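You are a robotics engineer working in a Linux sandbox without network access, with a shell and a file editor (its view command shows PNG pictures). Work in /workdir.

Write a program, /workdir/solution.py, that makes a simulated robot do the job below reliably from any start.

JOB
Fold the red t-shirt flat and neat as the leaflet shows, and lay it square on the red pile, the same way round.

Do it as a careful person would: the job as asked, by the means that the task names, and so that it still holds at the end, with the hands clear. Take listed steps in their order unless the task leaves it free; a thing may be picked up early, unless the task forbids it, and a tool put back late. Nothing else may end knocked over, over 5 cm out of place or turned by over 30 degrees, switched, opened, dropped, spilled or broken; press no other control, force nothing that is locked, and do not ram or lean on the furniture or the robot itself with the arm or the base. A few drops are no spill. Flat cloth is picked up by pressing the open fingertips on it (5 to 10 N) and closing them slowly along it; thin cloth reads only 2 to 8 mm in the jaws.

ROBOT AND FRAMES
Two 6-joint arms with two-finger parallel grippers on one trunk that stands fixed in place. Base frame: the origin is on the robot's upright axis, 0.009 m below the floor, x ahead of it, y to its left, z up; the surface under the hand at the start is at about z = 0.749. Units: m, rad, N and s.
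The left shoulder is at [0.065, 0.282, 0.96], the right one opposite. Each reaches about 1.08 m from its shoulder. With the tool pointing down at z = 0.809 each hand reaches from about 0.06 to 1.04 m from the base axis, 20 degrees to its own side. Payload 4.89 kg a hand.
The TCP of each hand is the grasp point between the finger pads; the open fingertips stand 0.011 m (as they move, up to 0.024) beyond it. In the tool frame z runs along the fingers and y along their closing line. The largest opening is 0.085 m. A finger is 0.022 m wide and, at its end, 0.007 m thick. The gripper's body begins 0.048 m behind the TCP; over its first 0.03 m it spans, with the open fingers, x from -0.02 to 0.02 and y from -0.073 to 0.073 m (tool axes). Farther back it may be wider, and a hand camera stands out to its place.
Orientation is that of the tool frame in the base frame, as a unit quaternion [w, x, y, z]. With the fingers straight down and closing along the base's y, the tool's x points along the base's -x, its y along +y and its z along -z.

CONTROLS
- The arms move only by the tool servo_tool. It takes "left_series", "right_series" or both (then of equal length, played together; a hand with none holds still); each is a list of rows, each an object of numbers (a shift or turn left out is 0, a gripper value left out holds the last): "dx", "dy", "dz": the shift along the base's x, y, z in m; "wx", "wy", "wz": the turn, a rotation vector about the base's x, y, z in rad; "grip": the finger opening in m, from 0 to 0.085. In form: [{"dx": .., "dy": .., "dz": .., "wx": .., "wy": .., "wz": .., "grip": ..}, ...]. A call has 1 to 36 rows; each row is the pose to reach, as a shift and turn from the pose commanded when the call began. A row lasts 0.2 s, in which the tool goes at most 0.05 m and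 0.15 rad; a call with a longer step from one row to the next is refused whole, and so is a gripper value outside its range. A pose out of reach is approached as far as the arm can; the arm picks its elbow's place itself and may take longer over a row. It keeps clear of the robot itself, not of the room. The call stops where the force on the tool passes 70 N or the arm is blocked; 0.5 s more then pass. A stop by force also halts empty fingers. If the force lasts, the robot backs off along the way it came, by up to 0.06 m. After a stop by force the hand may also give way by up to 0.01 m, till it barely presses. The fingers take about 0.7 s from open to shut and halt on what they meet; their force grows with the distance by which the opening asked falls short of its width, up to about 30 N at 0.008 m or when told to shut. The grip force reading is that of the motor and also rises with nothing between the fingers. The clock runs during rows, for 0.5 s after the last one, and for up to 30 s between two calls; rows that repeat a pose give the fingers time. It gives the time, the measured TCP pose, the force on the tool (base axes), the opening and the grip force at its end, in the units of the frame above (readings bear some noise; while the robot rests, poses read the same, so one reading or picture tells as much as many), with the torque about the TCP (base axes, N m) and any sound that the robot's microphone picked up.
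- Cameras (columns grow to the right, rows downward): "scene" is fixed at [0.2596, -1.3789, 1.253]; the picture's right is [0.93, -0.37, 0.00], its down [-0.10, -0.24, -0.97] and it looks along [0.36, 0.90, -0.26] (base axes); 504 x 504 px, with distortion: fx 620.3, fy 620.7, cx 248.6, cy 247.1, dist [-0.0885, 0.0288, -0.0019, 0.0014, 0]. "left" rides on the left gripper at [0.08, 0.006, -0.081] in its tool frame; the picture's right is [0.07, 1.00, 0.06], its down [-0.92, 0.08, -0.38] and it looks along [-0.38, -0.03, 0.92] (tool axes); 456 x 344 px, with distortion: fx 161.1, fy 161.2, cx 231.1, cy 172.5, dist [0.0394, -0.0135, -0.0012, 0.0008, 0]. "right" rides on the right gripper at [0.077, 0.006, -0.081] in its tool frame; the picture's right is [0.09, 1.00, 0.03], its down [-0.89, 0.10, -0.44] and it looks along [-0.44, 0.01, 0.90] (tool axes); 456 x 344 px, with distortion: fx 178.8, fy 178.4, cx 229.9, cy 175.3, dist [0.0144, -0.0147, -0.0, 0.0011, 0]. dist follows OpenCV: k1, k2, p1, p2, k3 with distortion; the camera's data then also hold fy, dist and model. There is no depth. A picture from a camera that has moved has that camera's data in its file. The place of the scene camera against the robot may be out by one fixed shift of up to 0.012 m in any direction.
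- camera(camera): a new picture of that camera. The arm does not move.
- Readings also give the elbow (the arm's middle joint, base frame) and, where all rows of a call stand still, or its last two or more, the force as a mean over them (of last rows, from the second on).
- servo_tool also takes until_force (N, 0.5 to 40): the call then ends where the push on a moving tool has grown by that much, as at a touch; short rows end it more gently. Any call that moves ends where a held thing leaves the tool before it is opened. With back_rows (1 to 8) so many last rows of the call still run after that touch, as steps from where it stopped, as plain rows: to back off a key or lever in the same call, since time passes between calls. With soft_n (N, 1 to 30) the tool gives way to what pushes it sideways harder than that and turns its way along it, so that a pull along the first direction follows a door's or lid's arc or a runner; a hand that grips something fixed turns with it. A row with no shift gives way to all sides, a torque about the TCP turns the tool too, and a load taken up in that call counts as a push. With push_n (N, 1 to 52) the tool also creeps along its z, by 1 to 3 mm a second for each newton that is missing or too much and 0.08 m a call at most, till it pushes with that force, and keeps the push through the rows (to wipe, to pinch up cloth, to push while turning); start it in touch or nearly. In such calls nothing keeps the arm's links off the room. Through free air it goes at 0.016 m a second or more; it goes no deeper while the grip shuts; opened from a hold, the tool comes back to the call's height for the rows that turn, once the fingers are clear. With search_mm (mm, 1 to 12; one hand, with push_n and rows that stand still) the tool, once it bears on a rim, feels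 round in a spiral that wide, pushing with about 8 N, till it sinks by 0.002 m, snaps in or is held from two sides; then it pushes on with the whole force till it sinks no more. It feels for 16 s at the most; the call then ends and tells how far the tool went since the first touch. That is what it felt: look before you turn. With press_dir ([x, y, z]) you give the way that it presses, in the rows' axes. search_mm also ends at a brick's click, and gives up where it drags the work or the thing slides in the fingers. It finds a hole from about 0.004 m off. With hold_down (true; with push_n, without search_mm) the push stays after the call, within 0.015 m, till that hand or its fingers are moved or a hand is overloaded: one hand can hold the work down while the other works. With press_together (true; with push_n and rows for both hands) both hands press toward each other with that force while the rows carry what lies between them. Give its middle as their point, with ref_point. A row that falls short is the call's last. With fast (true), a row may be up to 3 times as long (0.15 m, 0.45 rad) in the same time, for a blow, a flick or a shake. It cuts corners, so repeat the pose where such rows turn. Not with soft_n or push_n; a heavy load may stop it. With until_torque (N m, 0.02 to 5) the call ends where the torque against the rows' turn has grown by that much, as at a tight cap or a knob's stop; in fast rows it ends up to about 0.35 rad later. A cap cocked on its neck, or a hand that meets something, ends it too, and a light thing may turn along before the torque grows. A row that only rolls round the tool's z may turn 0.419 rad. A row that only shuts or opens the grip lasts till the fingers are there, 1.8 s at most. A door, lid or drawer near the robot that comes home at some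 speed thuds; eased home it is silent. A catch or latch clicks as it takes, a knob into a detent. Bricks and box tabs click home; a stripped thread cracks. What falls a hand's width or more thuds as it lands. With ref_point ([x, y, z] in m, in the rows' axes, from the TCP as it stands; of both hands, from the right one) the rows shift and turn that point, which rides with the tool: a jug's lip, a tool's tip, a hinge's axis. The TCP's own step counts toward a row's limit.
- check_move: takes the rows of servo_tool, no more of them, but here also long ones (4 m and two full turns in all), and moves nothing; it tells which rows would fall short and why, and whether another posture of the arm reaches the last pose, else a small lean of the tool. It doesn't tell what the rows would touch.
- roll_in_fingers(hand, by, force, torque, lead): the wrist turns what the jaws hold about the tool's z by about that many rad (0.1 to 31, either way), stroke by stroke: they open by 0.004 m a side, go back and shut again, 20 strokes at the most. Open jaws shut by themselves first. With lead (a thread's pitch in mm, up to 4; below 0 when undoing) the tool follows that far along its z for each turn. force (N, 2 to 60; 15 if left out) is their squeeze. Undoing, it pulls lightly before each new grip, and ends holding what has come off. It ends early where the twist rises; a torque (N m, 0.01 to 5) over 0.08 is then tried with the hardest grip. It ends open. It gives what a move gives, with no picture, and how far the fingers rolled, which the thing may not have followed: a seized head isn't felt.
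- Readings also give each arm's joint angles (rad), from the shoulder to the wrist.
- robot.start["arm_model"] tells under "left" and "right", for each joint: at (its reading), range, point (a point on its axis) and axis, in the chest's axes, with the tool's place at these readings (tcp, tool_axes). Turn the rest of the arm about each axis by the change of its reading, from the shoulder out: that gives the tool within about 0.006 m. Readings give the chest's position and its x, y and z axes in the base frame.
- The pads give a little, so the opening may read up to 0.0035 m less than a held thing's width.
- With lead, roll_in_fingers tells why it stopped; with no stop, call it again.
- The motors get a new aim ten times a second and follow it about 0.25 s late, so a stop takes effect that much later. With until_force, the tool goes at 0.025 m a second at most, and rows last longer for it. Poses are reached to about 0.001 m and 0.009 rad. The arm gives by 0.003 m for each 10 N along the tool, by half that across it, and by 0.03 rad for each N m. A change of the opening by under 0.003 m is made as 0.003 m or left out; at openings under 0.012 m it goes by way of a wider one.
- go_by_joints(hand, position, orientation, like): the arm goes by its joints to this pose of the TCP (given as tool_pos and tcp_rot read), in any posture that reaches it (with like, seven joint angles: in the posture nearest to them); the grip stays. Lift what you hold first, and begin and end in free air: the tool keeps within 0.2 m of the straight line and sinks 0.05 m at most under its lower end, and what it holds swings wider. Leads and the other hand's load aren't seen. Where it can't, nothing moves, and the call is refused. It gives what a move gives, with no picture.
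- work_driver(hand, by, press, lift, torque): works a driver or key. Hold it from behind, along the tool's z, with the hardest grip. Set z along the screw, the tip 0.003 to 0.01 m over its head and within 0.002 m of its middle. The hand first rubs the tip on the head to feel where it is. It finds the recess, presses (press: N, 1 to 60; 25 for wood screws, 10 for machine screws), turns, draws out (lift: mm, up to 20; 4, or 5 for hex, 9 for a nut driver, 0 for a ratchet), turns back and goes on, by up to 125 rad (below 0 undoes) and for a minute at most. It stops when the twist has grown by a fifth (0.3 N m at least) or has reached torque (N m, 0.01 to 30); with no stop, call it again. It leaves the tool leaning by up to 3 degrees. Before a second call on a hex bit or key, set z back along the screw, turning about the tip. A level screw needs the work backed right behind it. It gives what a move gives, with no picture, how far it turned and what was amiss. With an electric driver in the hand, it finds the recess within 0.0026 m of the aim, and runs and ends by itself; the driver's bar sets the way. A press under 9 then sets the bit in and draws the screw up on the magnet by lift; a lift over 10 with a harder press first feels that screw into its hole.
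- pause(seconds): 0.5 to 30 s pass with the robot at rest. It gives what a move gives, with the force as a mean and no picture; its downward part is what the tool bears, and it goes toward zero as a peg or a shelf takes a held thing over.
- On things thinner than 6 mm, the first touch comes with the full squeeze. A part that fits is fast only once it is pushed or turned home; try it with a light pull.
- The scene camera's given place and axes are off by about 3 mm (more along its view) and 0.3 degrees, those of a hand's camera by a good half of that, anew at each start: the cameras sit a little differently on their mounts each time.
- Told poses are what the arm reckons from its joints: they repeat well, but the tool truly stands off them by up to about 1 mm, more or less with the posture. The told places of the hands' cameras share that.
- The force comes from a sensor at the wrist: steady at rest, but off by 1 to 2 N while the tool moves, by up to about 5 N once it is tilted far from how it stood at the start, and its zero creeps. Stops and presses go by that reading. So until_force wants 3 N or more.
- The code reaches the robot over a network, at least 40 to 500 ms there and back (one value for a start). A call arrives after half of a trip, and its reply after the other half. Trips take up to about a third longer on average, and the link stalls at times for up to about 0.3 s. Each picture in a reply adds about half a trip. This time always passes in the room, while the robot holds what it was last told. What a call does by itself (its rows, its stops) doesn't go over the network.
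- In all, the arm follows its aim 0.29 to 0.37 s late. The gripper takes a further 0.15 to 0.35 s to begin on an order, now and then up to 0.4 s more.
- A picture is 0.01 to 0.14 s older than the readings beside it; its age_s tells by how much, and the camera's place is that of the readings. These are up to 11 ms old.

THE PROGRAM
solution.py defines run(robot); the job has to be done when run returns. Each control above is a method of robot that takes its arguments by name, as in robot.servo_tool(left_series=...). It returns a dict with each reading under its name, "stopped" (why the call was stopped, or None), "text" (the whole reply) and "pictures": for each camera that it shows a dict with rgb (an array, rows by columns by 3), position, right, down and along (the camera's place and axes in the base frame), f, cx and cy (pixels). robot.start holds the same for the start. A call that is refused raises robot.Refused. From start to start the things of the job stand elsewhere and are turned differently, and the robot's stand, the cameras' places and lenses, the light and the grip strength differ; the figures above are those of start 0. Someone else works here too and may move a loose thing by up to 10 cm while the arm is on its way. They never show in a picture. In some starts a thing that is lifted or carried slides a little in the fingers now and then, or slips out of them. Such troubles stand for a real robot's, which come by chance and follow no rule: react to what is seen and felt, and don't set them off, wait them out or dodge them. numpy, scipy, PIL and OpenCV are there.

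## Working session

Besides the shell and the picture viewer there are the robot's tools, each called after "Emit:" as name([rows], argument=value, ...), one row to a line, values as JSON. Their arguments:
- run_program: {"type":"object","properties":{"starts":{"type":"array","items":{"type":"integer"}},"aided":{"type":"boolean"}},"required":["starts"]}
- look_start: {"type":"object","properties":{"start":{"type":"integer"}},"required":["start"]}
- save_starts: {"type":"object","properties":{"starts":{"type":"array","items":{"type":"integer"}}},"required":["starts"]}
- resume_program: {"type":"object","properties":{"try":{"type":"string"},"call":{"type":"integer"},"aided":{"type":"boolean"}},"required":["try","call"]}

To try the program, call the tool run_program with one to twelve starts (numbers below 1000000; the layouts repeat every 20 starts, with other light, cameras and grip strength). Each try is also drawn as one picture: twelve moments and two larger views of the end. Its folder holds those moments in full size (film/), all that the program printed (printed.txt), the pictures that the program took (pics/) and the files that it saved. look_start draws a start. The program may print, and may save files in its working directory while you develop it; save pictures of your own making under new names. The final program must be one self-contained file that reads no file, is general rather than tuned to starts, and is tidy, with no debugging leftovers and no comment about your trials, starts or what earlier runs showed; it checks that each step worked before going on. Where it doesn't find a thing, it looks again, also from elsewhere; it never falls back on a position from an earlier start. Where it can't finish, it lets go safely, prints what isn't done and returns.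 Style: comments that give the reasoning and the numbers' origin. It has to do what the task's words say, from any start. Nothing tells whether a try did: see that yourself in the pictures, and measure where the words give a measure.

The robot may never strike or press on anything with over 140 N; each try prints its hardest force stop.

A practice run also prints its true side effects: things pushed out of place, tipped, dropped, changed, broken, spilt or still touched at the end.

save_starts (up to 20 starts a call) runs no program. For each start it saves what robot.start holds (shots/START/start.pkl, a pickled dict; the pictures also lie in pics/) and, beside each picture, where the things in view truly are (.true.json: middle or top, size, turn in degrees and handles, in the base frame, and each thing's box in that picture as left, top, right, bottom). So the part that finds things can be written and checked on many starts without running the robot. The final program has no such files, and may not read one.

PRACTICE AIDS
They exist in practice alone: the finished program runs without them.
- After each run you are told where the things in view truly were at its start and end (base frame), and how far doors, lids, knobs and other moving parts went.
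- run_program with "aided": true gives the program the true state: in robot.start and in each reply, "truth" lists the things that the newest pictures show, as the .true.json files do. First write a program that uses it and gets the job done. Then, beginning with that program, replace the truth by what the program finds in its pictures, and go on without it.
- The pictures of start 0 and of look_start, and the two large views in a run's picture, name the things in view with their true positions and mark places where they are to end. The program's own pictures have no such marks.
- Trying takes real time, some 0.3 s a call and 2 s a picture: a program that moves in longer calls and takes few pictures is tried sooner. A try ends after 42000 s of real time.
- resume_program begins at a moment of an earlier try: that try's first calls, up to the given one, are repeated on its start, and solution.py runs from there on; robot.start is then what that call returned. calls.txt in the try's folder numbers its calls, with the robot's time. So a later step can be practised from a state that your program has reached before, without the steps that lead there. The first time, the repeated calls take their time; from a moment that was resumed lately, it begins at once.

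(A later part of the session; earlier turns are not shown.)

```bash
cd /workdir && cat src/g_job.py | head -520
```

```text
# ---------------------------------------------------------------- handling cloth

HELD_WIDTH = 0.001             # empty jaws read 0; the task gives 2 mm at least for cloth
WHOLE_CREASE = 0.005           # all eight layers read 6 to 8 mm in the jaws, four about 4 mm
BRISK = 0.08                   # m a row, for lifting
DOWN = [0, 0, -1]


class Fingers:
    """Pressing, pinching and letting go."""

    def __init__(self, hands, scout):
        self.hands, self.scout, self.room = hands, scout, hands.room

    def holding(self):
        return [hand for hand in HANDS if HELD_WIDTH < self.hands.width(hand) < 0.028]

    def touching_height(self, pose, opening, thickness):
        """A pose's height when the higher finger meets the cloth or the lower one the table."""
        tool_x, tool_y, tool_z = np.abs(rotation_of(pose)[2])
        return (self.room.z + max(thickness - tool_y * opening / 2, tool_y * (opening / 2 + 0.007))
                + 0.011 * tool_x - tip_rise(opening) * tool_z)

    def press(self, sight, plan, opening, thickness, force):
        """Set the open fingertips on the cloth, after a last look that it has not been moved."""
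        hands = self.hands
        poses = {hand: track[0].copy() for hand, track in plan.items()}
        _, above = self.scout.planner.plan([[raised(pose, HOVER)] for pose in poses.values()],
                                           pressed=(), orders=[tuple(plan)], held=True)
        hands.go({hand: track[0] for hand, track in above.items()}, opening, plan)
        if sight:
            self.scout.check_unmoved(sight, poses)
        unloaded = {hand: hands.force(hand)[2] for hand in poses}
        for pose in poses.values():
            pose[2] = self.touching_height(pose, opening, thickness) - 0.001
        hands.follow({hand: [raised(pose, 0.025), pose] for hand, pose in poses.items()}, [ROW_SHIFT, 0.013])
        for rows in (3, 3, 5, 8, 12, 20):
            if all(hands.force(hand)[2] - unloaded[hand] > 2.5 for hand in poses):
                return
            hands.play({hand: np.array([hands.pose[hand]] * rows) for hand in poses}, push_n=force, press_dir=DOWN)
        raise Setback('the fingertips met nothing')

    def pinch(self, sight, plan, layers, opening=PINCH_OPENING):
        """Take the cloth's edge at the start of each hand's track.

        One finger presses on the cloth and stays there while the other, just clear of the
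        table, sweeps the edge up against it. So the rest of the shirt does not move. With no
        sight of an edge, both fingers close on the spot between them.
        """
        hands = self.hands
        sweeps = dict.fromkeys(plan, np.zeros(6))
        for hand, track in plan.items() if sight else ():
            closing = rotation_of(track[0])[:, 1]
            inward = np.sign(np.diff(sight.depth(track[0][:2] + np.outer((-0.02, 0.02), closing[:2]))))
            sweeps[hand] = np.r_[inward * closing * opening / 2, 0, 0, 0]
        self.press(sight, plan, opening, layers * LAYER, PRESS_N)
        # The fingers lag the arm by about a row.
        shut, moved = np.array([[0, 0, 1, 2, 3, 4, 5, 5], [0, 0, 0, 1, 2, 3, 4, 5]]) / 5
        hands.play({hand: hands.pose[hand] + np.outer(moved, sweeps[hand]) for hand in plan},
                   opening * (1 - shut), push_n=PRESS_N, press_dir=DOWN)
        self.check_hold(plan)

    def slide(self, sight, plan, thickness, force):
        """Press on something with the fingers wide apart and take it along the tracks."""
        hands = self.hands
        self.press(sight, plan, WIDE_OPEN, thickness, force)
        level = {}
        for hand, track in plan.items():
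            heights = np.array([self.touching_height(pose, WIDE_OPEN, thickness) for pose in track])
            level[hand] = np.c_[track[:, :2], hands.pose[hand][2] + heights - heights[0], track[:, 3:]][1:]
        hands.follow(level, 0.02, push_n=force, press_dir=DOWN)

    def check_hold(self, plan):
        if set(self.holding()) != set(plan):
            raise Setback('a hand has no cloth in it')

    def let_go(self, holders, opening=0.03):
        """Open at least that far and draw the fingers back along themselves, then up, as far as there is room."""
        hands = self.hands
        tracks = hands.within_reach({hand: [hands.pose[hand], *withdrawn(hands.pose[hand])] for hand in holders})
        rows = hands.blend(tracks, [ROW_SHIFT, 0.023, ROW_SHIFT])
        gaps = hands.clearance(rows)
        roomy = np.minimum.accumulate(gaps) > min(gaps[0], 0) - 0.005
        hands.play(hands.eased({hand: poses[roomy] for hand, poses in rows.items()}),
                   np.clip(max(map(hands.width, holders)), opening, WIDE_OPEN))


def stages_of(plan, first, last=None):
    return {hand: track[first:last] for hand, track in plan.items()}


class Shirt:
    """What is remembered about the shirt from one look to the next."""

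    def __init__(self):
        self.frame = None          # where it was last laid
        self.laid_by = None        # 'tips' or 'hem'
        self.hem_lays = 0          # since it was last shaken or lay smooth
        self.slides = 0            # since it was last lifted
        self.setbacks = 0          # in a row


class Skill:
    """A part of the job. All parts share the robot and what is known of the room and the shirt."""

    def __init__(self, fingers, shirt):
        self.fingers, self.shirt, self.scout = fingers, shirt, fingers.scout
        self.hands, self.room, self.planner = fingers.hands, fingers.room, fingers.scout.planner

    def collar_hangs(self, frame):
        """Whether the collar is too far over the table's rim for the hem to be laid on it."""
        return self.room.table.outside(frame.world((TOP, 0))) > 0.03


# ---------------------------------------------------------------- sliding the shirt within reach

SLIDE_COST = 6.0               # what it is worth not to have to shift the shirt or the pile
LONGEST_PUSH = 0.22            # flat cloth buckles when 0.27 m of it are pushed ahead of the fingers


class Slider(Skill):
    """The skill that the others build on: where a step is out of reach, the shirt is slid first."""

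    def slide_plan(self, outline, frames):
        """How to press on a shirt so that it follows these frames without buckling, or None."""
        room, planner, rim = self.room, self.planner, outline[::8]
        passed = np.array([frame.world(rim) for frame in frames])
        if room.clear(passed[1:]).min() < -0.01 or room.hanging(passed[1:]).max() > OVERHANG + 0.02:
            return None
        settings = dict(pressed=range(len(frames)))
        closings = np.radians([90, 45, 135, 0])
        if np.linalg.norm(rim - rim.mean(0), axis=1).max() < 0.18:
            return planner.best([(0, 0, closing) for closing in closings],
                                lambda closing: [slide_track(frames, room.z, rim.mean(0), closing)], **settings)[1]
        spots = rim.mean(0) + lattice(*[np.arange(-0.28, 0.29, 0.04)] * 2).reshape(-1, 2)
        spots = spots[[cv2.pointPolygonTest(rim.astype(np.float32), tuple(spot), True) > 0.05 for spot in spots]]
        if len(spots) < 2:
            return None
        tracks = np.array([[slide_track(frames, room.z, spot, closing) for closing in closings] for spot in spots])
        left, right = (planner.alone(hand, tracks, **settings) for hand in HANDS)
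        # For each spot and bit of the rim: how far that is pushed ahead of it, or borne along beside it.
        way = angle_of((frames[2].local(passed[3]) - frames[2].local(passed[1])).T)
        ahead, aside = (dot(rim - spots[:, None], heading(angle).T) for angle in (way, way + np.pi / 2))
        burdens = np.maximum(ahead, 0.7 * np.abs(aside))
        options = []
        for k, j in itertools.permutations(range(len(spots)), 2):
            burden, crossed = np.minimum(burdens[k], burdens[j]).max(), (spots[j] - spots[k]) @ frames[2].axes[:, 1]
            if burden < LONGEST_PUSH and np.linalg.norm(spots[k] - spots[j]) > 0.15:
                options.append((left[k].min() + right[j].min(), 40 * burden + 5 * crossed,
                                [tracks[k, left[k].argmin()], tracks[j, right[j].argmin()]]))
        return planner.best(options, lambda pair: pair, tries=4, **settings)[1]

    def slide_goals(self, frame, outline, step, worth=IMPOSSIBLE, **settings):
        """Places for the shirt where a step costs less than `worth`, the way there included; best first."""
        room, planner, pivot = self.room, self.planner, outline.mean(0)
        # An open shirt wrinkles when it is turned; creases stiffen a folded one.
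        limpness = 12 if cv2.contourArea(outline.astype(np.float32)) > 0.62 * SHIRT_AREA else 2.5
        goals = {}
        for turn in np.radians(sorted(range(-168, 181, 12), key=abs)):
            if len(goals) > 2 and limpness * abs(turn) > min(goals.values()):
                break
            places, costs = room.places(outline, [frame.angle + turn])
            costs += [limpness * abs(turn) + 8 * np.linalg.norm(at.world(pivot) - frame.world(pivot)) for at in places]
            places, costs = places[costs < worth], costs[costs < worth]
            cost, _, place = planner.best(zip(planner.step_costs(places, step, **settings), costs, places),
                                          lambda place: step(place, room.z), tries=5, **settings)
            if cost < min(worth, IMPOSSIBLE):
                goals[place] = cost
        return sorted(goals, key=goals.get)

    def bring_within_reach(self, sight, frame, outline, step, pile=None, **settings):
        """Slide the shirt as far toward a good place for a step as the hands can go with it.
        `pile` is where the pile is going to stand then. Gives the shirt's new frame, or None."""
        pivot = outline.mean(0)
        with self.room.imagine(pile=pile or self.room.pile):
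            goals = self.slide_goals(frame, outline, step, **settings)
        for some in (goals[:3], goals[3:]):
            for share, goal in itertools.product((1, 0.6, 0.35, 0.2), some):
                frames = on_the_way(frame, goal, np.linspace(0, share, 5), pivot)
                plan = self.slide_plan(outline, frames)
                if plan:
                    self.fingers.slide(sight, plan, LAYER * min(2 * SHIRT_AREA / sight.area, 8), 5)
                    self.scout.shirt_at = frames[-1].world(pivot)
                    return frames[-1]
        return None

    def fetch(self, sight, step, **settings):
        """Slide a shirt that is not yet in order, if a few slides have not been spent on that already.

        `step` gets the frame that takes points of the table to where their cloth would then be.
        """
        shirt = self.shirt
        shirt.slides += 1
        moved = shirt.slides < 5 and self.bring_within_reach(sight, UNMOVED, sight.rim, step, **settings)
        if moved and shirt.frame:
            shirt.frame = Frame(moved.world(shirt.frame.centre), shirt.frame.angle + moved.angle)
        return bool(moved)

    def slide_for(self, sight, state, step, **settings):
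        """Slide the shirt, folded as far as `state` says, toward where a step can be done.
        False if there is no such place."""
        self.shirt.slides += 1
        frame = self.bring_within_reach(sight, self.shirt.frame, folded_outline(*state), step, **settings)
        self.shirt.frame = frame or self.shirt.frame
        return bool(frame)


# ---------------------------------------------------------------- spreading it face down

SHAKEN_OUTLINE = resample(np.array([(-TOP, 0.29), (TOP - 0.05, HALF_WIDTH), (TOP - 0.05, -HALF_WIDTH), (-TOP, -0.29)]))
WELL_LAID = 0.026              # a smooth shirt's outline fits within 22 mm
ASKEW = (0, 0.4, -0.4)         # how far a corner may be pinched off its best line, in rad


class Spreader(Slider):
    """Shakes the heap out till the hem shows, and lays the shirt down by that."""

    def tips(self, sight):
        """Pairs of places to take a crumpled shirt by, best first: sharp corners far apart.

        A corner beside the print is part of the chest, not of a cuff or the hem. What hung
        lowest in the last shake is a true end of the shirt, and taking it brings a new shape.
        Chance has a say, so that a choice that has failed is not made for ever.
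        """
        found = []
        for k, angle, inward in sight.corners(widest=np.radians(148)):
            on_chest = (np.linalg.norm(sight.pizza - sight.rim[k], axis=1) < 0.045).sum() > 20
            found.append((sight.rim[k] + 1.2 * BITE * inward, inward, 0.05 * angle + 0.1 * on_chest))
        pairs = [[np.array(part) for part in zip(*pair)] for pair in itertools.combinations(found, 2)]

        def dislike(pair):
            spots, _, flaws = pair
            novelty = self.hands.chance.uniform(0, 0.1 * self.shirt.setbacks)
            if self.shirt.laid_by == 'tips':
                novelty += 2 * self.shirt.frame.local(spots)[:, 0].max() + self.hands.chance.uniform(0, 0.06)
            return flaws.sum() - np.linalg.norm(spots[0] - spots[1]) - novelty

        return [pair[:2] for pair in sorted(pairs, key=dislike)]

    def lift(self, sight, plan, layers, frame, by):
        """Pinch the shirt and carry it to where it hangs free, ready to be laid out in a frame."""
        self.fingers.pinch(sight, plan, layers)
        self.shirt.frame, self.shirt.laid_by, self.shirt.slides = frame, by, 0
        self.scout.shirt_at = frame.centre
        self.hands.follow(stages_of(plan, 1, 5), [0.02, BRISK, BRISK, BRISK])
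        self.fingers.check_hold(plan)

    def shaking_places(self, span):
        """Options for laying down a shirt that hangs from two tips this far apart."""
        room, planner = self.room, self.planner
        frames, further = room.places(SHAKEN_OUTLINE, room.headings(15))
        rough = planner.step_costs(frames, lambda frame, z: lay_tracks(frame, z, span), pressed=())
        frames, further, rough = (part[rough < IMPOSSIBLE] for part in (frames, further, rough))
        # What trails some 0.3 m behind the hands is to be taken next.
        further += np.minimum(20, planner.step_costs(frames, lambda frame, z: take_tracks(
            frame, z, [(0.08, 0.17), (0.08, -0.17)], [(-1, 0)] * 2)))
        # It should also hang over the table, in case it slips, and have room to turn out wide.
        outposts = [(-0.1, 0.3), (-0.1, -0.3), (TOP + 0.06, 0)]
        further += [20 * np.maximum(0.08 - room.free(frame.world(outposts)), 0).sum()
                    + 2 * abs(frame.axes[1] @ unit(frame.centre)) for frame in frames]
        return list(zip(rough, further, frames))

    def shake_out(self, sight):
        """Take two tips, pull the cloth taut between them and lay it down again."""
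        hands, planner, z = self.hands, self.planner, self.room.z
        for rank, (spots, inward) in enumerate(self.tips(sight)[:6]):
            take = take_tracks(UNMOVED, z, spots, inward)
            if planner.plan(take, turns=ASKEW)[0] > IMPOSSIBLE:
                if rank == 0 and self.fetch(sight, lambda moved, z: take_tracks(moved, z, spots, inward)):
                    return
                continue
            span, line = max(np.linalg.norm(spots[0] - spots[1]) - 0.02, 0.33), angle_of(spots[0] - spots[1])
            options = [(rough, further + 0.5 * abs(wrap(frame.angle + order * np.pi / 2 - line)), (frame, order))
                       for rough, further, frame in self.shaking_places(span) for order in (1, -1)]
            _, plan, option = planner.best(options, lambda option: shake_tracks(take[::option[1]], option[0], z, span),
                                           turns=ASKEW)
            if plan:
                break
        else:
            return self.hang_from_one_hand(sight)
        self.shirt.hem_lays = 0
        self.lift(sight, plan, 3, option[0], 'tips')
        hands.follow(stages_of(plan, 5, 6), 0.005, until_force=4)
        # The cloth takes about 130 N a metre, so 24 mm less leaves 1 N of pull.
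        span = np.linalg.norm((hands.pose['left'] - hands.pose['right'])[:2]) - 0.024
        tracks = np.array(lay_tracks(self.shirt.frame, z, span))
        tracks[..., 3] = [track[5:9, 3] for track in plan.values()]
        hands.follow(planner.demand(tracks, pressed=(), orders=[tuple(plan)], held=True))
        self.fingers.let_go(plan)

    def hang_from_one_hand(self, sight):
        """For a shirt that two hands cannot take."""
        options = [(0, angle, take_tracks(UNMOVED, self.room.z, [sight.rim[k] + 1.2 * BITE * inward], [inward]))
                   for k, angle, inward in sight.corners(widest=np.radians(170))]
        plan = self.planner.best(options, lambda tracks: tracks, turns=ASKEW)[1]
        if not plan:
            raise GiveUp('the shirt is out of reach')
        self.fingers.pinch(sight, plan, 3)
        self.trail(*plan)

    def trail(self, hand):
        """Lay a shirt that hangs from one hand down at length, where both its ends can be taken."""
        room, planner = self.room, self.planner
        frames, further = room.places(resample(Frame((0, 0), 0, (0.64, 0.24)).corners()), room.headings(30))
        further += np.minimum(20, planner.step_costs(frames, lambda frame, z: take_tracks(
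            frame, z, [(TOP, 0), (-TOP, 0)], [(-1, 0), (1, 0)])))
        _, plan, frame = planner.best([(0, cost, frame) for cost, frame in zip(further, frames)],
                                      lambda frame: lay_tracks(frame, room.z, 0)[:1],
                                      tries=100, pressed=(), orders=[(hand,)])
        if not plan:
            raise GiveUp('there is no place within reach to lay the shirt down')
        self.shirt.laid_by, self.shirt.hem_lays, self.shirt.slides = None, 0, 0
        self.scout.shirt_at = frame.centre
        self.hands.go({hand: plan[hand][0]}, None, plan)
        self.hands.follow(stages_of(plan, 1))
        self.fingers.let_go(plan)

    def folding_places(self, angles, spots=None):
        """Options for laying the shirt by its hem, with what the steps that follow would cost there."""
        room, planner = self.room, self.planner
        frames, narrow = room.places(OUTLINE, angles, spots)
        rough = planner.step_costs(frames, lay_tracks, pressed=())
        frames, narrow, rough = (part[rough < IMPOSSIBLE] for part in (frames, narrow, rough))
        # With the collar pointing the pile's way, the arms would cross in turning the shirt over.
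        narrow += [SLIDE_COST * (frame.axes[0] @ room.pile.axes[0] > 0.15) for frame in frames]
        steps = [(functools.partial(side_tracks, side=side), side_skews(side)) for side in (1, -1)]
        steps += [(hem_tracks, {}), (lift_tracks, {})]
        # A step that is out of reach costs a slide, which suits the shirt less while it lies open.
        most = SLIDE_COST * np.array([4, 4, 1, 1])
        least = np.outer([self.collar_hangs(frame) for frame in frames], most * [0, 0, 1, 0])
        costs = np.transpose([planner.step_costs(frames, step, **how) for step, how in steps]).clip(least, most)
        # The rough costs ignore the other arm, so the promising places are planned in full.
        best = np.inf
        for k in np.argsort(rough + narrow + costs.sum(1)):
            if rough[k] + narrow[k] + costs[k].sum() < best + 1.5:
                rough[k] = planner.plan(lay_tracks(frames[k], room.z), pressed=())[0]
                planned = [planner.plan(step(frames[k], room.z), **how)[0] for step, how in steps]
                costs[k] = np.clip(planned, least[k], most)
                best = min(best, rough[k] + narrow[k] + costs[k].sum())
        return list(zip(rough, narrow + costs.sum(1), frames))

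    def places_around(self, frame):
        """Options between those of the coarse search. In a tight corner a centimetre can save a slide."""
        shifts = lattice(*[np.linspace(-0.06, 0.06, 11)] * 2).reshape(-1, 2)
        return self.folding_places(frame.angle + np.radians(np.arange(-10, 11, 5)), frame.world(OUTLINE.mean(0) + shifts))

    def lay_by_hem(self, sight, hem):
        """Take the hem's corners, let the shirt hang and lay it face down."""
        planner, z = self.planner, self.room.z
        lying = Frame(hem.mean(0), angle_of(hem[1] - hem[0]) + np.pi / 2)
        up, left = lying.axes
        spots = np.array([within_edges(sight, corner + BITE * (up - side * left), side * left, -up)
                          for corner, side in zip(hem, (1, -1))])
        way = -1 if sight.shows_front(up) else 1

        def tracks(frame, moved=UNMOVED):
            return joined(take_tracks(moved, z, spots, FROM_HEM @ lying.axes),
                          lay_tracks(frame, z, closing=way * FROM_HEM)[::way], 2)

        def choose(options):
            return planner.best([(rough, further + 1 - way * up @ frame.axes[0], frame)
                                 for rough, further, frame in options], tracks, **HEM_SKEWS)

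        angles, places = self.room.headings(15), []
        handy = way * up @ heading(angles) > -0.3
        for some in (angles[handy], angles[~handy]):
            found = self.folding_places(some)
            places += found
            cost, plan, frame = choose(found)
            if plan and cost > 3 * SLIDE_COST:
                cost, plan, frame = min((cost, plan, frame), choose(self.places_around(frame)), key=lambda best: best[0])
            if plan:
                self.shirt.hem_lays += 1
                self.lift(sight, plan, 2, frame, 'hem')
                self.hands.follow(stages_of(plan, 5))
                self.fingers.let_go(plan)
                return
        # A shirt that happens to lie flat and face down can be folded where it is.
        frame, misfit = sight.fit(OUTLINE, Frame(lying.world((TOP, 0)), lying.angle), self.room.table)
        if way > 0 and misfit < WELL_LAID:
            self.shirt.frame, self.shirt.laid_by = frame, 'hem'
            return
        frame = planner.best(places, lambda frame: lay_tracks(frame, z), pressed=())[2]
        if not frame:
            raise GiveUp('too little of the table is within reach to spread the shirt')
        if not self.fetch(sight, lambda moved, z: tracks(frame, moved), **HEM_SKEWS):
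            self.shake_out(sight)


# ---------------------------------------------------------------- folding it

# How far the shirt is folded: which sides are in, and whether the hem is up.
FLAT, SIDES_IN, HALVED = ((), False), ((1, -1), False), ((1, -1), True)
STATES = (FLAT, ((1,), False), ((-1,), False), SIDES_IN, HALVED)


class Folder(Slider):
    """The leaflet's three folds."""

    def recognise(self, sight):
        """How far the shirt is folded, or None if it is not in order.

        A twisted shirt does not fit within 50 mm. A flat one that is neither twisted nor well
        laid is worth laying once more, unless it had to be slid: it would be again.
        """
        shirt = self.shirt
        best = (0.035, None, shirt.frame)
        for state in STATES if shirt.laid_by == 'hem' else ():
            outline = folded_outline(*state)
            if 0.8 - OVERHANG < sight.area / cv2.contourArea(outline.astype(np.float32)) < 1.25:
                frame, misfit = sight.fit(outline, shirt.frame, self.room.table)
                if misfit < best[0]:
                    best = (misfit, state, frame)
        misfit, state, shirt.frame = best
        if misfit < WELL_LAID:
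            shirt.hem_lays = 0
        return None if state == FLAT and misfit > WELL_LAID and shirt.hem_lays < 2 and not shirt.slides else state

    def fold(self, sight, plan, layers):
        self.fingers.pinch(sight, plan, layers)
        try:
            self.hands.follow(stages_of(plan, 1), 0.035)
            self.fingers.check_hold(plan)
        except Setback:
            # Taking back what is still held leaves the shirt as it lay.
            self.hands.follow({hand: track[1::-1] for hand, track in plan.items()}, 0.035)
            raise
        self.fingers.let_go(plan)

    def fold_side(self, sight, done):
        room, frame = self.room, self.shirt.frame
        sides = [side for side in (1, -1) if side not in done]
        # A corner that hangs over the table's rim cannot be pinched.
        plans = [self.planner.plan(side_tracks(frame, room.z, side, sight, 7, bool(done)), **side_skews(side))
                 for side in sides if room.table.outside(frame.world(HALF_OUTLINE[:3] * [1, side])).max() < 0]
        cost, plan = min(plans, key=lambda plan: plan[0], default=(IMPOSSIBLE, None))
        if cost < IMPOSSIBLE:
            self.fold(sight, plan, 2)
        elif not any(self.slide_for(sight, (done, False), functools.partial(side_tracks, side=side), **side_skews(side))
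                     for side in sides):
            raise GiveUp('a side of the shirt cannot be brought within reach')

    def fold_hem(self, sight):
        cost, plan = self.planner.plan(hem_tracks(self.shirt.frame, self.room.z, sight, 7))
        if cost < IMPOSSIBLE and not self.collar_hangs(self.shirt.frame):
            self.fold(sight, plan, 4)
        elif not self.slide_for(sight, SIDES_IN, hem_tracks):
            raise GiveUp('the hem cannot be brought within reach')


# ---------------------------------------------------------------- laying it on the pile

TOE_IN = np.radians(15)
PILE_SIZE = (0.244, 0.215)     # round its widest parts
NEAT = 0.015                   # the task's limit for what sticks out
IN_PLACE = 0.044               # the task allows 5 cm; the cameras may err by the rest
PUSH_OPENING = 0.075           # wide, so that the pile turns square to the two fingertips


class Stacker(Slider):
    """Turns the folded shirt over onto the pile. A pile that only one hand reaches is drawn
    nearer for that, and afterwards pushed back."""

    def __init__(self, fingers, shirt):
        super().__init__(fingers, shirt)
        self.home = None           # where the pile belongs, once it has been drawn nearer
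        self.astray = np.inf       # how far from there it was last seen

    def transfer_tracks(self, frame, z, sight=None):
        lifts = lift_tracks(frame, z, sight)
        span = np.linalg.norm((lifts[0][-1] - lifts[1][-1])[:2])
        return joined(lifts, pile_tracks(self.room.pile, z + self.room.pile_height, span))

    def transfer_plan(self, sight):
        """Fingers that swing apart while they hold the crease work the inner flaps out of the
        fold. So they turn toward each other after the pinch, and keep that lean if they can."""
        tracks = self.transfer_tracks(self.shirt.frame, self.room.z, sight)
        plain = self.planner.demand(tracks)
        inward = tracks[::-1, :, :2] - tracks[:, :, :2]
        inward /= np.linalg.norm(inward, axis=-1, keepdims=True)
        gained = TOE_IN * (np.arange(tracks.shape[1]) > 0)
        needed = dot(np.array(list(plain.values()))[..., 4:], inward) - gained
        # Stages 6 and 7 lie over the pile's far edge, where an arm may have to lean in order to reach.
        at_pinch = np.maximum(needed[:, 0], needed[:, 6:8].max(1) - np.radians(5))
        tracks[..., 4:] += (at_pinch[:, None] + gained)[..., None] * inward
        cost, plan = self.planner.plan(tracks)
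        return plan if cost < IMPOSSIBLE else plain

    def put_on_pile(self, sight):
        """True once the shirt is on the pile; False if it had to be slid first."""
        hands, room = self.hands, self.room
        self.scout.measure_pile(sight)
        drawing, stand = self.pile_stand()
        with room.imagine(pile=stand):
            cost = self.planner.plan(self.transfer_tracks(self.shirt.frame, room.z, sight))[0]
        cost += IMPOSSIBLE * (stand.outside(sight.rim).min() < 0.005)
        worth = cost - SLIDE_COST
        if worth > SLIDE_COST / 2 and self.slide_for(sight, HALVED, self.transfer_tracks, pile=stand, worth=worth):
            return False
        if cost > IMPOSSIBLE:
            raise GiveUp('the folded shirt cannot be brought within reach')
        if drawing:
            self.home = self.home or room.pile
            self.fingers.slide(None, drawing, room.pile_height, 10)
            room.pile = stand
            self.scout.measure_pile(sight)
        plan = self.transfer_plan(sight)
        self.fingers.pinch(sight, plan, 4, CREASE_OPENING)      # eight loose layers press down to four
        hands.settle()
        if min(map(hands.width, plan)) < WHOLE_CREASE:
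            raise Setback('a hand has missed some layers of the crease')
        self.shirt.laid_by = None
        hands.follow(stages_of(plan, 1, 3))
        self.fingers.check_hold(plan)
        hands.follow(stages_of(plan, 3), [ROW_SHIFT] * 4 + [0.035] * 3 + [0.02])
        self.fingers.let_go(plan)
        return True
```

```bash
cd /workdir && sed -n 520,720p src/g_job.py; cat src/a_head.py
```

```text
    def pile_stand(self):
        """The plan that draws the pile to where both hands reach over it, or None if it can stay; and that place."""
        room, planner, pile = self.room, self.planner, self.room.pile
        top = room.z + room.pile_height
        staying = planner.plan(pile_tracks(pile, top), pressed=())[0]
        if staying < SLIDE_COST:
            return None, pile
        rim = resample(pile.corners())[::10]
        goals = [Frame(pile.centre + shift, pile.angle, pile.size)
                 for shift in lattice(*[np.arange(-0.44, 0.45, 0.02)] * 2).reshape(-1, 2)
                 if room.table.outside(rim + shift).max() < -0.02
                 and all(room.leaflet.outside(rim + share * shift).min() > 0.03 * share for share in (1, 0.7, 0.4))]
        costs = planner.step_costs(goals, lambda goal, z: pile_tracks(goal, top), pressed=())
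        effort = np.array([2 + 20 * np.linalg.norm(goal.centre - pile.centre) for goal in goals])
        options = [(planner.plan(pile_tracks(goals[k], top), pressed=())[0] + effort[k], goals[k])
                   for k in np.argsort(costs + effort)[:60]]
        options = [(0, cost + 300 * self.left_over(goal), goal) for cost, goal in options if cost < IMPOSSIBLE]
        cost, plan, goal = planner.best(options, lambda goal: [slide_track(on_the_way(pile, goal, (0, 0.5, 1)), top)],
                                        pressed=range(3), turns=(0, 0.7, -0.7))
        if min(cost, staying) >= IMPOSSIBLE:
            raise GiveUp('the pile is out of reach for two hands')
        return (plan, goal) if cost < staying else (None, pile)

    def next_push(self, pile, home):
        """The plan that pushes the pile toward its home, square to one side, and where it then stands; or None."""
        room = self.room
        missing = -home.local(pile.centre)
        for axis in np.argsort(-np.abs(missing)):
            way, by = np.sign(missing[axis]) * home.axes[axis], min(abs(missing[axis]), 0.15)
            if by < 0.016:
                break
            goal = Frame(pile.centre + by * way, home.angle, pile.size)
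            # The fingers slant, which keeps the gripper off the shirt on top. Their tips meet the
            # second shirt from below, well above the table, so they may set out from beyond its rim.
            # The flanks lie 1 cm within the footprint, which goes round the shoulders.
            side = pile.centre - (home.size / 2 - (0, 0.01))[axis] * way
            track = [pose_at(side + along * way, room.z + height, left_of(way), LET_GO_LEAN * way)
                     for along, height in ((-0.045, HOVER), (-0.045, 0.016), (by, 0.016))]
            wider = Frame(room.table.centre, room.table.angle, room.table.size + 0.2)
            with room.imagine(pile=goal, berth=0, table=wider):
                cost, plan = self.planner.plan([track], pressed=(1, 2))
            if cost < IMPOSSIBLE:
                return plan, goal
        return None

    def left_over(self, stand):
        """How far from its home the pile would end, if it were pushed back from a stand."""
        home = self.home or self.room.pile
        with self.room.imagine(pile_height=self.room.pile_height + FOLDED_HEIGHT):
            while push := self.next_push(stand, home):
                stand = push[1]
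        return np.linalg.norm(stand.centre - home.centre)

    def push_home(self):
        """Give the pile the next push that it needs. True if it needs none, or is in place and gains no more."""
        hands, room = self.hands, self.room
        self.scout.measure_pile()
        before, self.astray = self.astray, np.linalg.norm(room.pile.centre - self.home.centre)
        enough = IN_PLACE / 2 if self.astray < before - 0.005 else IN_PLACE
        push = self.astray > enough and self.next_push(room.pile, self.home)
        if not push:
            if self.astray > IN_PLACE:
                raise GiveUp('no hand reaches the side that has to be pushed')
            return True
        plan, goal = push
        hands.go({hand: track[0] for hand, track in plan.items()}, PUSH_OPENING, plan)
        hands.follow(stages_of(plan, 1), [0.03, 0.012])
        room.pile = goal
        self.fingers.let_go(plan, WIDE_OPEN)
        return False

    def lies_neatly(self):
        """Whether the shirt on the pile shows its print in the middle and upright, and nothing juts out."""
        bare = self.room.pile
        try:
            pile, pizza = self.scout.sight_pile()
            jut = Frame((0, 0), 0, PILE_SIZE).outside(self.scout.silhouette()).max()
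        except Setback:
            return False
        shift = np.abs(bare.local(pizza.mean(0)) - bare.local(self.scout.pile_print.mean(0))).max()
        print(f'On the pile: the print is {shift * 1000:.0f} mm off, the cloth juts out by {jut * 1000:.0f} mm.')
        return shift < 0.025 and jut < NEAT and abs(wrap(pile.angle - bare.angle)) < np.radians(10)

    def take_off_pile(self):
        """Lift the shirt off the pile again by its middle. Gives the hand that holds it."""
        room = self.room
        track = [pose_at(room.pile.centre, room.z + room.pile_height + up, room.pile.axes[1]) for up in (0, 0.3)]
        plan = self.planner.demand([track], turns=(0, 0.8, -0.8))
        self.fingers.pinch(None, plan, room.pile_height / LAYER, CREASE_OPENING)
        self.hands.follow(stages_of(plan, 1))
        return next(iter(plan))


# ---------------------------------------------------------------- the whole job

MOST_STEPS = 60                # six steps do it if nothing goes wrong
MOST_SETBACKS = 10             # in a row


class Job:
    def __init__(self, robot):
        self.room, self.shirt = Room(), Shirt()
        self.hands = Hands(robot, self.room)
        self.scout = Scout(self.hands, Planner(self.hands.arms, self.room))
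        self.fingers = Fingers(self.hands, self.scout)
        self.spreader, self.folder, self.stacker = (
            skill(self.fingers, self.shirt) for skill in (Spreader, Folder, Stacker))

    def step(self):
        """Look at the shirt and do what it needs next. True once it lies neatly on the pile."""
        shirt = self.shirt
        if self.scout.pile_print is None:
            self.scout.survey()
        sight = self.scout.sight_shirt()
        if not sight:
            if self.scout.feel_pile() < self.room.pile_height + LAYER:
                raise GiveUp('the shirt is neither on the table nor on the pile')
            return self.accept_or_take_back()
        state = self.folder.recognise(sight)
        if shirt.setbacks > 4:
            self.spreader.shake_out(sight)
        elif not state or state != HALVED and sight.shows_front(shirt.frame.axes[0]):
            # What two lays by the hem have not straightened is twisted, and a third would not help.
            hem = sight.hem() if shirt.hem_lays < 2 + bool(state) else None
            if hem is None:
                self.spreader.shake_out(sight)
            else:
                self.spreader.lay_by_hem(sight, hem)
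        elif state == HALVED:
            return self.stacker.put_on_pile(sight) and self.accept_or_take_back()
        elif state == SIDES_IN:
            self.folder.fold_hem(sight)
        else:
            self.folder.fold_side(sight, state[0])
        return False

    def accept_or_take_back(self):
        """True if the shirt lies neatly on the pile; if not, it goes back onto the table."""
        height = self.room.pile_height + FOLDED_HEIGHT
        with self.room.imagine(pile_height=height):
            holder = None if self.stacker.lies_neatly() else self.stacker.take_off_pile()
        if holder:
            self.spreader.trail(holder)
        else:
            self.room.pile_height = height
        return not holder

    def put_down(self):
        """Lay whatever is still held on the free part of the table and let go of it."""
        hands, room = self.hands, self.room
        high = [hand for hand in self.fingers.holding()
                if hands.pose[hand][2] > room.z + 0.06 or room.free(hands.pose[hand]) < 0]
        keeper = max(high, key=hands.width, default=None)
        engaged = [hand for hand in HANDS if hand != keeper
                   and (hand in self.fingers.holding() or hands.pose[hand][2] < room.z + 0.03)]
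        if engaged:
            with contextlib.suppress(Setback):      # once open, they get away with the next move
                self.fingers.let_go(engaged)
        if keeper:
            self.spreader.trail(keeper)
        return True

    def rest(self):
        self.hands.go({hand: self.hands.home(hand) for hand in HANDS}, WIDE_OPEN)
        return True

    def persist(self, what, step):
        """Repeat a step till it reports its end, freeing the hands after each setback. False if it never does."""
        shirt, why = self.shirt, 'it took too many steps'
        shirt.setbacks = 0
        for _ in range(MOST_STEPS):
            try:
                if shirt.setbacks:
                    self.put_down()
                if step():
                    return True
                shirt.setbacks = 0
            except (Setback, GiveUp) as trouble:
                shirt.setbacks += 1
                if isinstance(trouble, GiveUp) or shirt.setbacks > MOST_SETBACKS:
                    why = trouble
                    break
                print('Trying again:', trouble)
        print(f'Not done: {what} ({why}).')
        return False


def run(robot):
    job = Job(robot)
    if job.persist('folding the shirt and laying it on the pile', job.step):
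        print('The shirt lies folded on the pile.')
    else:
        job.persist('laying down what was held', job.put_down)
    if job.stacker.home:
        job.persist('putting the pile back', job.stacker.push_home)
    job.persist('taking the hands away', job.rest)
"""Fold the red t-shirt as the leaflet shows and lay it on the pile."""
import contextlib
import functools
import itertools

import cv2
import numpy as np
from scipy import ndimage, optimize
from scipy.interpolate import interp1d
from scipy.spatial import cKDTree
from scipy.spatial.transform import Rotation

HANDS = ('left', 'right')
SIDE = {'left': 1, 'right': -1}

# Sizes of the things, in m, as the cameras measure them.
TABLE_SIZE = (0.70, 1.20)
LEAFLET_SIZE = (0.193, 0.42)
LEAFLET_HEIGHT = 0.265
LEAFLET_LEAN = 0.135           # how far its top edge stands behind its foot
ROUGH_TABLE_Z = 0.745          # the task's figure; good to 15 mm, so it is then felt


class Setback(Exception):
    """A step did not work, but looking again and going on may mend it."""


class GiveUp(Exception):
    """The job cannot be finished."""


# ---------------------------------------------------------------- plane geometry

def unit(v):
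    return np.asarray(v, float) / np.linalg.norm(v)


def dot(a, b):
    return np.einsum('...i,...i', a, b)


def heading(angle):
    return np.array([np.cos(angle), np.sin(angle)])


def angle_of(v):
    return np.arctan2(v[1], v[0])


def wrap(angle):
    return (angle + np.pi) % (2 * np.pi) - np.pi


def left_of(v):
    return np.array([-v[1], v[0]])


class Frame:
    """A place and a heading on the table; with a size, the rectangle around it."""

    def __init__(self, centre, angle, size=(0, 0)):
        self.centre = np.array(centre, float)
        self.angle = float(angle)
        self.size = np.array(size, float)
        self.axes = np.array([heading(angle), left_of(heading(angle))])

    def coordinates(self, points):
        points = np.asarray(points)
        x, y = points[..., 0] - self.centre[0], points[..., 1] - self.centre[1]
        return [x * axis[0] + y * axis[1] for axis in self.axes]

    def local(self, points):
        return np.stack(self.coordinates(points), -1)

    def world(self, points):
        return np.asarray(points) @ self.axes + self.centre

    def outside(self, points):
        """Distance of points from the rectangle, below zero within it."""
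        x, y = (np.abs(part) - size / 2 for part, size in zip(self.coordinates(points), self.size))
        return np.where((x > 0) & (y > 0), np.sqrt(x * x + y * y), np.maximum(x, y))

    def corners(self):
        return self.world(self.size / 2 * [[1, 1], [-1, 1], [-1, -1], [1, -1]])
```

```bash
cd /workdir && cat src/f_moves.py src/d_shirt.py
```

```text
# ---------------------------------------------------------------- the tracks of each step
#
# Each step is laid out in the shirt's frame, so that it can be tried on paper for any place
# on the table. A track begins where the finger on the cloth stands during the pinch.

BITE = 0.025                   # from the cloth's edge to that finger
LAYER = 0.0028                 # fingertips on the flat shirt's two layers stand 5.6 mm high
SLOPE_SHARE = 0.55
HANG = LENGTH + 0.035          # held this high by any edge, the shirt clears the table
WIDEST_HOLD = 0.56             # from a cuff to the far corner of the hem, less the bites
LET_GO_LEAN = np.radians(35)   # fingers that point back along the cloth leave its edge flat
CREASE_OPENING = 0.056         # the eight layers of the last crease bulge further out
CREASE_HELD = 0.022            # how far that crease comes to lie behind the fingertips
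CREASE_SPAN = FOLDED_SIZE[1] - 2 * BITE
FROM_HEM = np.array([(1, 0), (1, 0)])       # the ways in which two pinches sweep the cloth
FROM_SIDES = np.array([(0, -1), (0, 1)])
UNMOVED = Frame((0, 0), 0)


def pinch_pose(spot, z, inward, layers=2, opening=PINCH_OPENING):
    """Open fingers with one tip on a spot of the cloth. They lean so that the other tip,
    beyond the cloth's edge, is just clear of the table."""
    slope = (SLOPE_SHARE * layers * LAYER) / opening
    return pose_at(spot - inward * opening / 2, z + 0.005, inward, slope * inward)


def carried(before, after, stages):
    """Stages between two pairs of poses, in which the pair turns about its middle as one body."""
    pairs = np.array([before, after])
    middles = pairs[..., :2].mean(1, keepdims=True)
    pairs[..., :2] -= middles
    turn = wrap(angle_of(pairs[1, 0]) - angle_of(pairs[0, 0]))
    pairs[1, :, 3] = pairs[0, :, 3] + turn + wrap(pairs[1, :, 3] - pairs[0, :, 3] - turn)
    poses = np.zeros((2, stages, 6))
    for k, share in enumerate(np.linspace(0, 1, stages + 2)[1:-1]):
        for pair, middle, weight, angle in zip(pairs, middles, (1 - share, share), turn * np.array([share, share - 1])):
            axes = Frame((0, 0), angle).axes
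            poses[:, k] += weight * np.c_[middle + pair[:, :2] @ axes, pair[:, 2],
                                          pair[:, 3] + angle, pair[:, 4:] @ axes]
    return poses


def joined(first, second, stages=3):
    """Two pairs of tracks, with the carry from the one to the other."""
    first, second = np.array(first), np.array(second)
    return np.concatenate([first, carried(first[:, -1], second[:, 0], stages), second], 1)


def take_tracks(frame, z, spots, inward):
    """Pinch the cloth's edge at these spots and raise it a little."""
    return [[pinch_pose(spot, z, into), pose_at(spot, z + 0.04, into)]
            for spot, into in zip(frame.world(spots), inward @ frame.axes)]


def lay_tracks(frame, z, span=2 * (HALF_WIDTH - BITE) + 0.005, closing=FROM_HEM):
    """Lay the hanging shirt down a 45 degree slope, so that it trails behind the hands."""
    end = BITE - TOP
    stages = ((end + HANG, HANG, 0), (end + HANG / 2, HANG / 2, 0), (end + 0.05, 0.045, 0.7), (end, 0.016, 0.7))
    return [[pose_at(frame.world((along, side * span / 2)), z + height, across @ frame.axes,
                     share * LET_GO_LEAN * frame.axes[0]) for along, height, share in stages]
            for side, across in zip((1, -1), closing)]


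def shake_tracks(take, frame, z, span):
    """Lift the shirt, draw the hands apart (stage 5) and lay it down. How far they get is not
    known beforehand, so the tracks hold the lay at the widest and at the narrowest."""
    narrow = joined(take, lay_tracks(frame, z, span, FROM_SIDES), 2)
    return np.concatenate([narrow[:, :5], lay_tracks(frame, z, WIDEST_HOLD, FROM_SIDES), narrow[:, -1:]], 1)


def fold_tracks(spots, landings, z, layers, stages):
    """Carry cloth over a crease. The arc is a quarter flatter than a circle, or it would lift the crease."""
    return [[pinch_pose(spot, z, unit(landing - spot), layers)]
            + [pose_at(spot + (landing - spot) * (1 - np.cos(np.pi * share)) / 2,
                       z + 0.005 + share * (2 * layers * LAYER + 0.003)
                       + 0.375 * np.linalg.norm(landing - spot) * np.sin(np.pi * share),
                       landing - spot, share * LET_GO_LEAN * unit(spot - landing))
               for share in np.linspace(0, 1, stages)[1:]] for spot, landing in zip(spots, landings)]


def skewed(tracks, angle, mirrored=True):
    """Tracks with the pinch turned about the finger on the cloth. A fold mirrors the cloth, so
    that the hand ends turned as far the other way."""
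    tracks = np.array(tracks)
    first, turn = tracks[..., 0, :], Frame((0, 0), angle)
    to_finger = PINCH_OPENING / 2 * np.moveaxis(heading(first[..., 3] + np.pi / 2), 0, -1)
    first[..., :2] += to_finger - turn.world(to_finger)
    first[..., 4:] = turn.world(first[..., 4:])
    tracks[..., 3] += angle * np.cos(np.linspace(0, np.pi * mirrored, tracks.shape[-2]))
    return tracks


# How pinches may be turned, so that an arm can lean out to reach: a corner of the hem all the
# way round from one of its edges to the other.
HEM_SKEWS = dict(turns=np.outer((-1, 1), (0, 0.7, 1.15, 1.6)), turning=functools.partial(skewed, mirrored=False))


def side_skews(side):
    return dict(turns=[side * np.linspace(-0.8, 1.6, 7), np.linspace(-0.8, 0.8, 7)], turning=skewed)


def within_edges(sight, spot, *outward):
    """The spot, moved till it is one bite from the true edges in these directions."""
    for direction in outward if sight else ():
        spot = sight.edge(spot, direction) - BITE * direction
    return spot


def side_tracks(frame, z, side, sight=None, stages=3, second=False):
    """One hand takes the hem's corner, the other the cuff near its upper corner.

    The second crease is measured from where the first truly lies, so that they run parallel.
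    """
    up, out = frame.axes * [[1], [side]]
    hem, cuff = frame.world(HALF_OUTLINE[[0, 3]] * [1, side])
    if sight:
        cuff = sight.rim[np.argmax(sight.rim @ (out + 0.25 * up))]
    spots = np.array([within_edges(sight, hem + BITE * (up - out), out, -up),
                      within_edges(sight, cuff - 0.012 * up, out) - (0 if sight else BITE) * out])
    along = frame.local(spots)[:, 0]
    opposite = frame.world(np.c_[along, -side * crease(along)])
    if second:
        opposite = np.array([sight.edge(point, -out) for point in opposite])
    across = unit(out - TAPER * up)
    beyond = (spots - opposite) @ across - 2 * crease(along)
    return fold_tracks(spots, spots - 2 * np.outer(beyond, across), z, 2, stages)


def hem_tracks(frame, z, sight=None, stages=3):
    """Both hands take the hem by the creases and lay it just beyond the collar's top. It draws
    level when the shirt is turned over, because it then goes round the outside of the bend."""
    spots = np.array([within_edges(sight, frame.world((BITE - TOP, side * (crease(-TOP) - BITE))),
                                   side * frame.axes[1], -frame.axes[0]) for side in (1, -1)])
    landings = frame.world(np.c_[np.full(2, TOP + 0.007 - BITE), frame.local(spots)[:, 1]])
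    return fold_tracks(spots, landings, z, 4, stages)


def lift_tracks(frame, z, sight=None):
    """Peel the folded shirt off the table by its last crease, where the fingers clamp the flaps too."""
    up, left = frame.axes
    spots = [within_edges(sight, frame.world((BITE + 0.007, side * CREASE_SPAN / 2)), -up, side * left) + 0.003 * up
             for side in (1, -1)]
    return [[pinch_pose(spot, z, up, 8, CREASE_OPENING)]
            + [pose_at(spot + along * up, z + height, up) for along, height in ((0.04, 0.13), (0.16, 0.3))]
            for spot in spots]


def pile_tracks(pile, z, span=CREASE_SPAN):
    """Draw the hanging shirt from the pile's far edge to its near one, which turns it over."""
    hang = TOP - CREASE_HELD
    stages = ((hang - 0.11, hang + 0.03, 0), (hang + 0.01, hang + 0.018, 0), (hang / 2 + 0.005, hang / 2 + 0.014, 0.3),
              (0.025, 0.04, 0.85), (0, 0.02, 1))
    return [[pose_at(pile.world((CREASE_HELD - FOLDED_SIZE[0] / 2 + along, side * span / 2)), z + height,
                     -pile.axes[0], share * 0.5 * LET_GO_LEAN * pile.axes[0]) for along, height, share in stages]
            for side in (-1, 1)]


def on_the_way(frame, goal, shares, pivot=(0, 0)):
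    """Frames between two, the pivot going straight and the rest turning about it."""
    turn, start, end = wrap(goal.angle - frame.angle), frame.world(pivot), goal.world(pivot)
    frames = [Frame(start + share * (end - start), frame.angle + share * turn) for share in shares]
    return [Frame(at.world(np.negative(pivot)), at.angle) for at in frames]


def slide_track(frames, z, spot=(0, 0), closing=np.pi / 2):
    """Fingertips that press on a spot of a thing, and shift and turn with it through these frames."""
    return [pose_at(at.world(spot), z + 0.005, heading(at.angle + closing)) for at in frames]


# ---------------------------------------------------------------- the shirt in the pictures
#
# The shirt's frame has its origin in the middle of the body and its first axis toward the
# collar. The outline was measured on the shirt lying flat.

LENGTH, HALF_WIDTH = 0.486, 0.171
TOP = LENGTH / 2
HALF_OUTLINE = np.array([(-TOP, HALF_WIDTH),                 # corner of the hem
                         (TOP - 0.197, HALF_WIDTH),          # armpit
                         (TOP - 0.197, 0.218),               # lower corner of the cuff
                         (TOP - 0.117, 0.264),               # upper corner of the cuff
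                         (TOP - 0.050, 0.150),               # shoulder
                         (TOP, 0.050),                       # side of the collar
                         (TOP - 0.008, 0.025)])              # back of the neck
OUTLINE = resample(np.vstack([HALF_OUTLINE, HALF_OUTLINE[::-1] * [1, -1]]))
SHIRT_AREA = cv2.contourArea(OUTLINE.astype(np.float32))
FOLDED_SIZE = (0.228, 0.2)     # half the length less what the crease takes up; the leaflet's width
FOLDED_HEIGHT = 0.025
TAPER = 0.025


def crease(along):
    """How far a side crease lies from the middle. The creases close in toward the hem, because the
    narrow flaps there unroll by some 2 cm when the folded shirt is turned over."""
    return 0.098 + TAPER * along


def folded_outline(sides, halved=False):
    """The outline with these sides (1: left, -1: right) folded in, and the hem up if halved."""
    along, across = OUTLINE.T
    for side in sides:
        across = side * np.minimum(side * across, crease(along.clip(0) if halved else along))
    # The hem fills in a part of the shoulders' slope.
    return resample(np.c_[(along + 0.018).clip(0.007, TOP) if halved else along, across])


def sleeveless(points):
    """An outline cut off at the shoulders: a sleeve that lies turned in is folded away just as well."""
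    widest = np.where(points[:, 0] > 0, HALF_OUTLINE[4, 1], np.inf)
    return np.c_[points[:, 0], points[:, 1].clip(-widest, widest)]


SPECK = 150                    # cells; the pizza covers some 1400 and the lettering 1100


class Sight:
    """The shirt as seen from above."""

    def __init__(self, grid, mask, printed):
        self.grid, self.mask = grid, mask
        self.rim = grid.outline(mask)
        self.centre = grid.xy[mask].mean(0)
        self.area = mask.sum() * grid.cell ** 2
        self.depths = grid.cell * np.where(mask, ndimage.distance_transform_edt(mask) - 0.5,
                                           0.5 - ndimage.distance_transform_edt(~mask))
        pizza, bright = printed & (self.depths > -0.015)
        self.pizza, self.letters = grid.xy[pizza], grid.xy[bright & ~ndimage.binary_dilation(pizza, iterations=5)]

    def depth(self, points):
        """How far points lie inside the rim."""
        pixels = (np.atleast_2d(points) - self.grid.origin) / self.grid.cell
        return ndimage.map_coordinates(self.depths, pixels.T[::-1], order=1, mode='nearest')

    def edge(self, point, outward):
        """Where the line through a point leaves the cloth, as near that point as it does."""
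        steps = np.arange(-0.08, 0.08, 0.001)
        inside = self.depth(point + steps[:, None] * outward) > 0
        leaves = steps[:-1][inside[:-1] & ~inside[1:]]
        if not len(leaves):
            raise Setback('an edge of the shirt is not where it should be')
        return point + leaves[np.abs(leaves).argmin()] * outward

    def corners(self, arm=0.026, widest=np.radians(130)):
        """Where the rim juts out: its index there, the angle, and the direction into the cloth."""
        steps = round(arm / RIM_STEP)
        ahead, behind = (np.roll(self.rim, k, 0) - self.rim for k in (-steps, steps))
        angles = (angle_of(behind.T) - angle_of(ahead.T)) % (2 * np.pi)
        sharpest = angles == ndimage.minimum_filter1d(angles, 2 * steps + 1, mode='wrap')
        return [(k, angles[k], heading(angle_of(ahead[k]) + angles[k] / 2))
                for k in np.flatnonzero(sharpest & (angles < widest))]

    def hem(self):
        """The two corners of the hem, or None: a straight edge as long as the shirt is wide,
        from which both sides leave at right angles."""
        best = (1, None)
        for (first, *_), (second, *_) in itertools.permutations(self.corners(0.04), 2):
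            rim = np.roll(self.rim, -first, 0)
            last = (second - first) % len(rim)
            edge = Frame(rim[0], angle_of(rim[last] - rim[0]))
            along, inward = edge.coordinates(rim)
            # Seen from the true hem, the shirt ends 0.15 m beyond the pizza at most.
            beyond = inward.max() - np.median(edge.coordinates(self.pizza)[1]) if len(self.pizza) > SPECK else 0
            if last + 90 < len(rim) and beyond < 0.185:
                width = along[last]
                sides = np.r_[along[-45:], along[last:last + 45] - width]
                flaw = max(abs(width - 2 * HALF_WIDTH + 0.015) / 0.05, np.abs(inward[:last]).max() / 0.04,
                           np.abs(sides).max() / 0.04, 0.06 / max(min(inward[-45], inward[last + 45]), 1e-3))
                if flaw < best[0]:
                    best = (flaw, rim[[0, last]])
        return best[1]

    def shows_front(self, up):
        """Whether the front lies on top at the hem, from which `up` points away.

        A collar end that has flopped over onto the back may show the lettering too, but with
        the pizza nearer the hem.
        """
        return len(self.letters) > SPECK and (self.pizza @ up < np.median(self.letters @ up)).sum() < 4 * SPECK

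    def fit(self, outline, guess, table):
        """The shirt's frame if it has this outline, and the worst misfit either way.

        What hangs over the table's rim is left out.
        """
        def on_table(points):
            return points[table.outside(frame.world(points)) < -0.012]

        body, frame = sleeveless(outline), guess
        shift = self.rim[table.outside(self.rim) < -0.012].mean(0) - guess.world(on_table(outline).mean(0))
        frame = Frame(guess.centre + shift, guess.angle)
        for scale in (0.02, 0.004):
            firm = on_table(outline[(body == outline).all(1)][::3])
            place = optimize.least_squares(lambda place: self.depth(Frame(place[:2], place[2]).world(firm)),
                                           np.r_[frame.centre, frame.angle],
                                           loss='cauchy', f_scale=scale, x_scale=(1, 1, 5)).x
            frame = Frame(place[:2], place[2])
        seen = sleeveless(frame.local(self.rim))
        return frame, max(cKDTree(one).query(on_table(other))[0].max() for one, other in ((body, seen), (seen, body)))


def find_pile(picture, z, near):
    """The pile's footprint, its first axis toward the collar, and the cells of its print; or None.

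    The pizza slice points away from the collar, so its cells are skewed that way.
    """
    grid = Grid(near, 0.34, 0.002)
    colours, shown = grid.draw(picture, z)
    if shown.mean() < 0.2:
        return None
    colours = balanced(colours, shown)
    red = ndimage.binary_opening(cloth(colours) & shown, iterations=2)
    found = blobs(ndimage.binary_opening(ndimage.binary_fill_holes(red), iterations=6), 0.035 / grid.cell ** 2)
    for blob in sorted(found, key=lambda blob: np.linalg.norm(grid.xy[blob].mean(0) - near))[:1]:
        slices = blobs(ndimage.binary_fill_holes(yellow(colours, red & blob)), 0.002 / grid.cell ** 2)
        centre, size, degrees = cv2.minAreaRect(grid.xy[blob].astype(np.float32))
        if slices and max(size) < 0.31 and shown[ndimage.binary_dilation(blob, iterations=3)].all():
            cells = grid.xy[max(slices, key=np.sum)]
            quarter = min(range(4), key=lambda k: np.mean(
                ((cells - cells.mean(0)) @ heading(np.radians(degrees + 90 * k))) ** 3))
            return Frame(centre, wrap(np.radians(degrees + 90 * quarter)), np.roll(size, quarter)), cells
    return None
```

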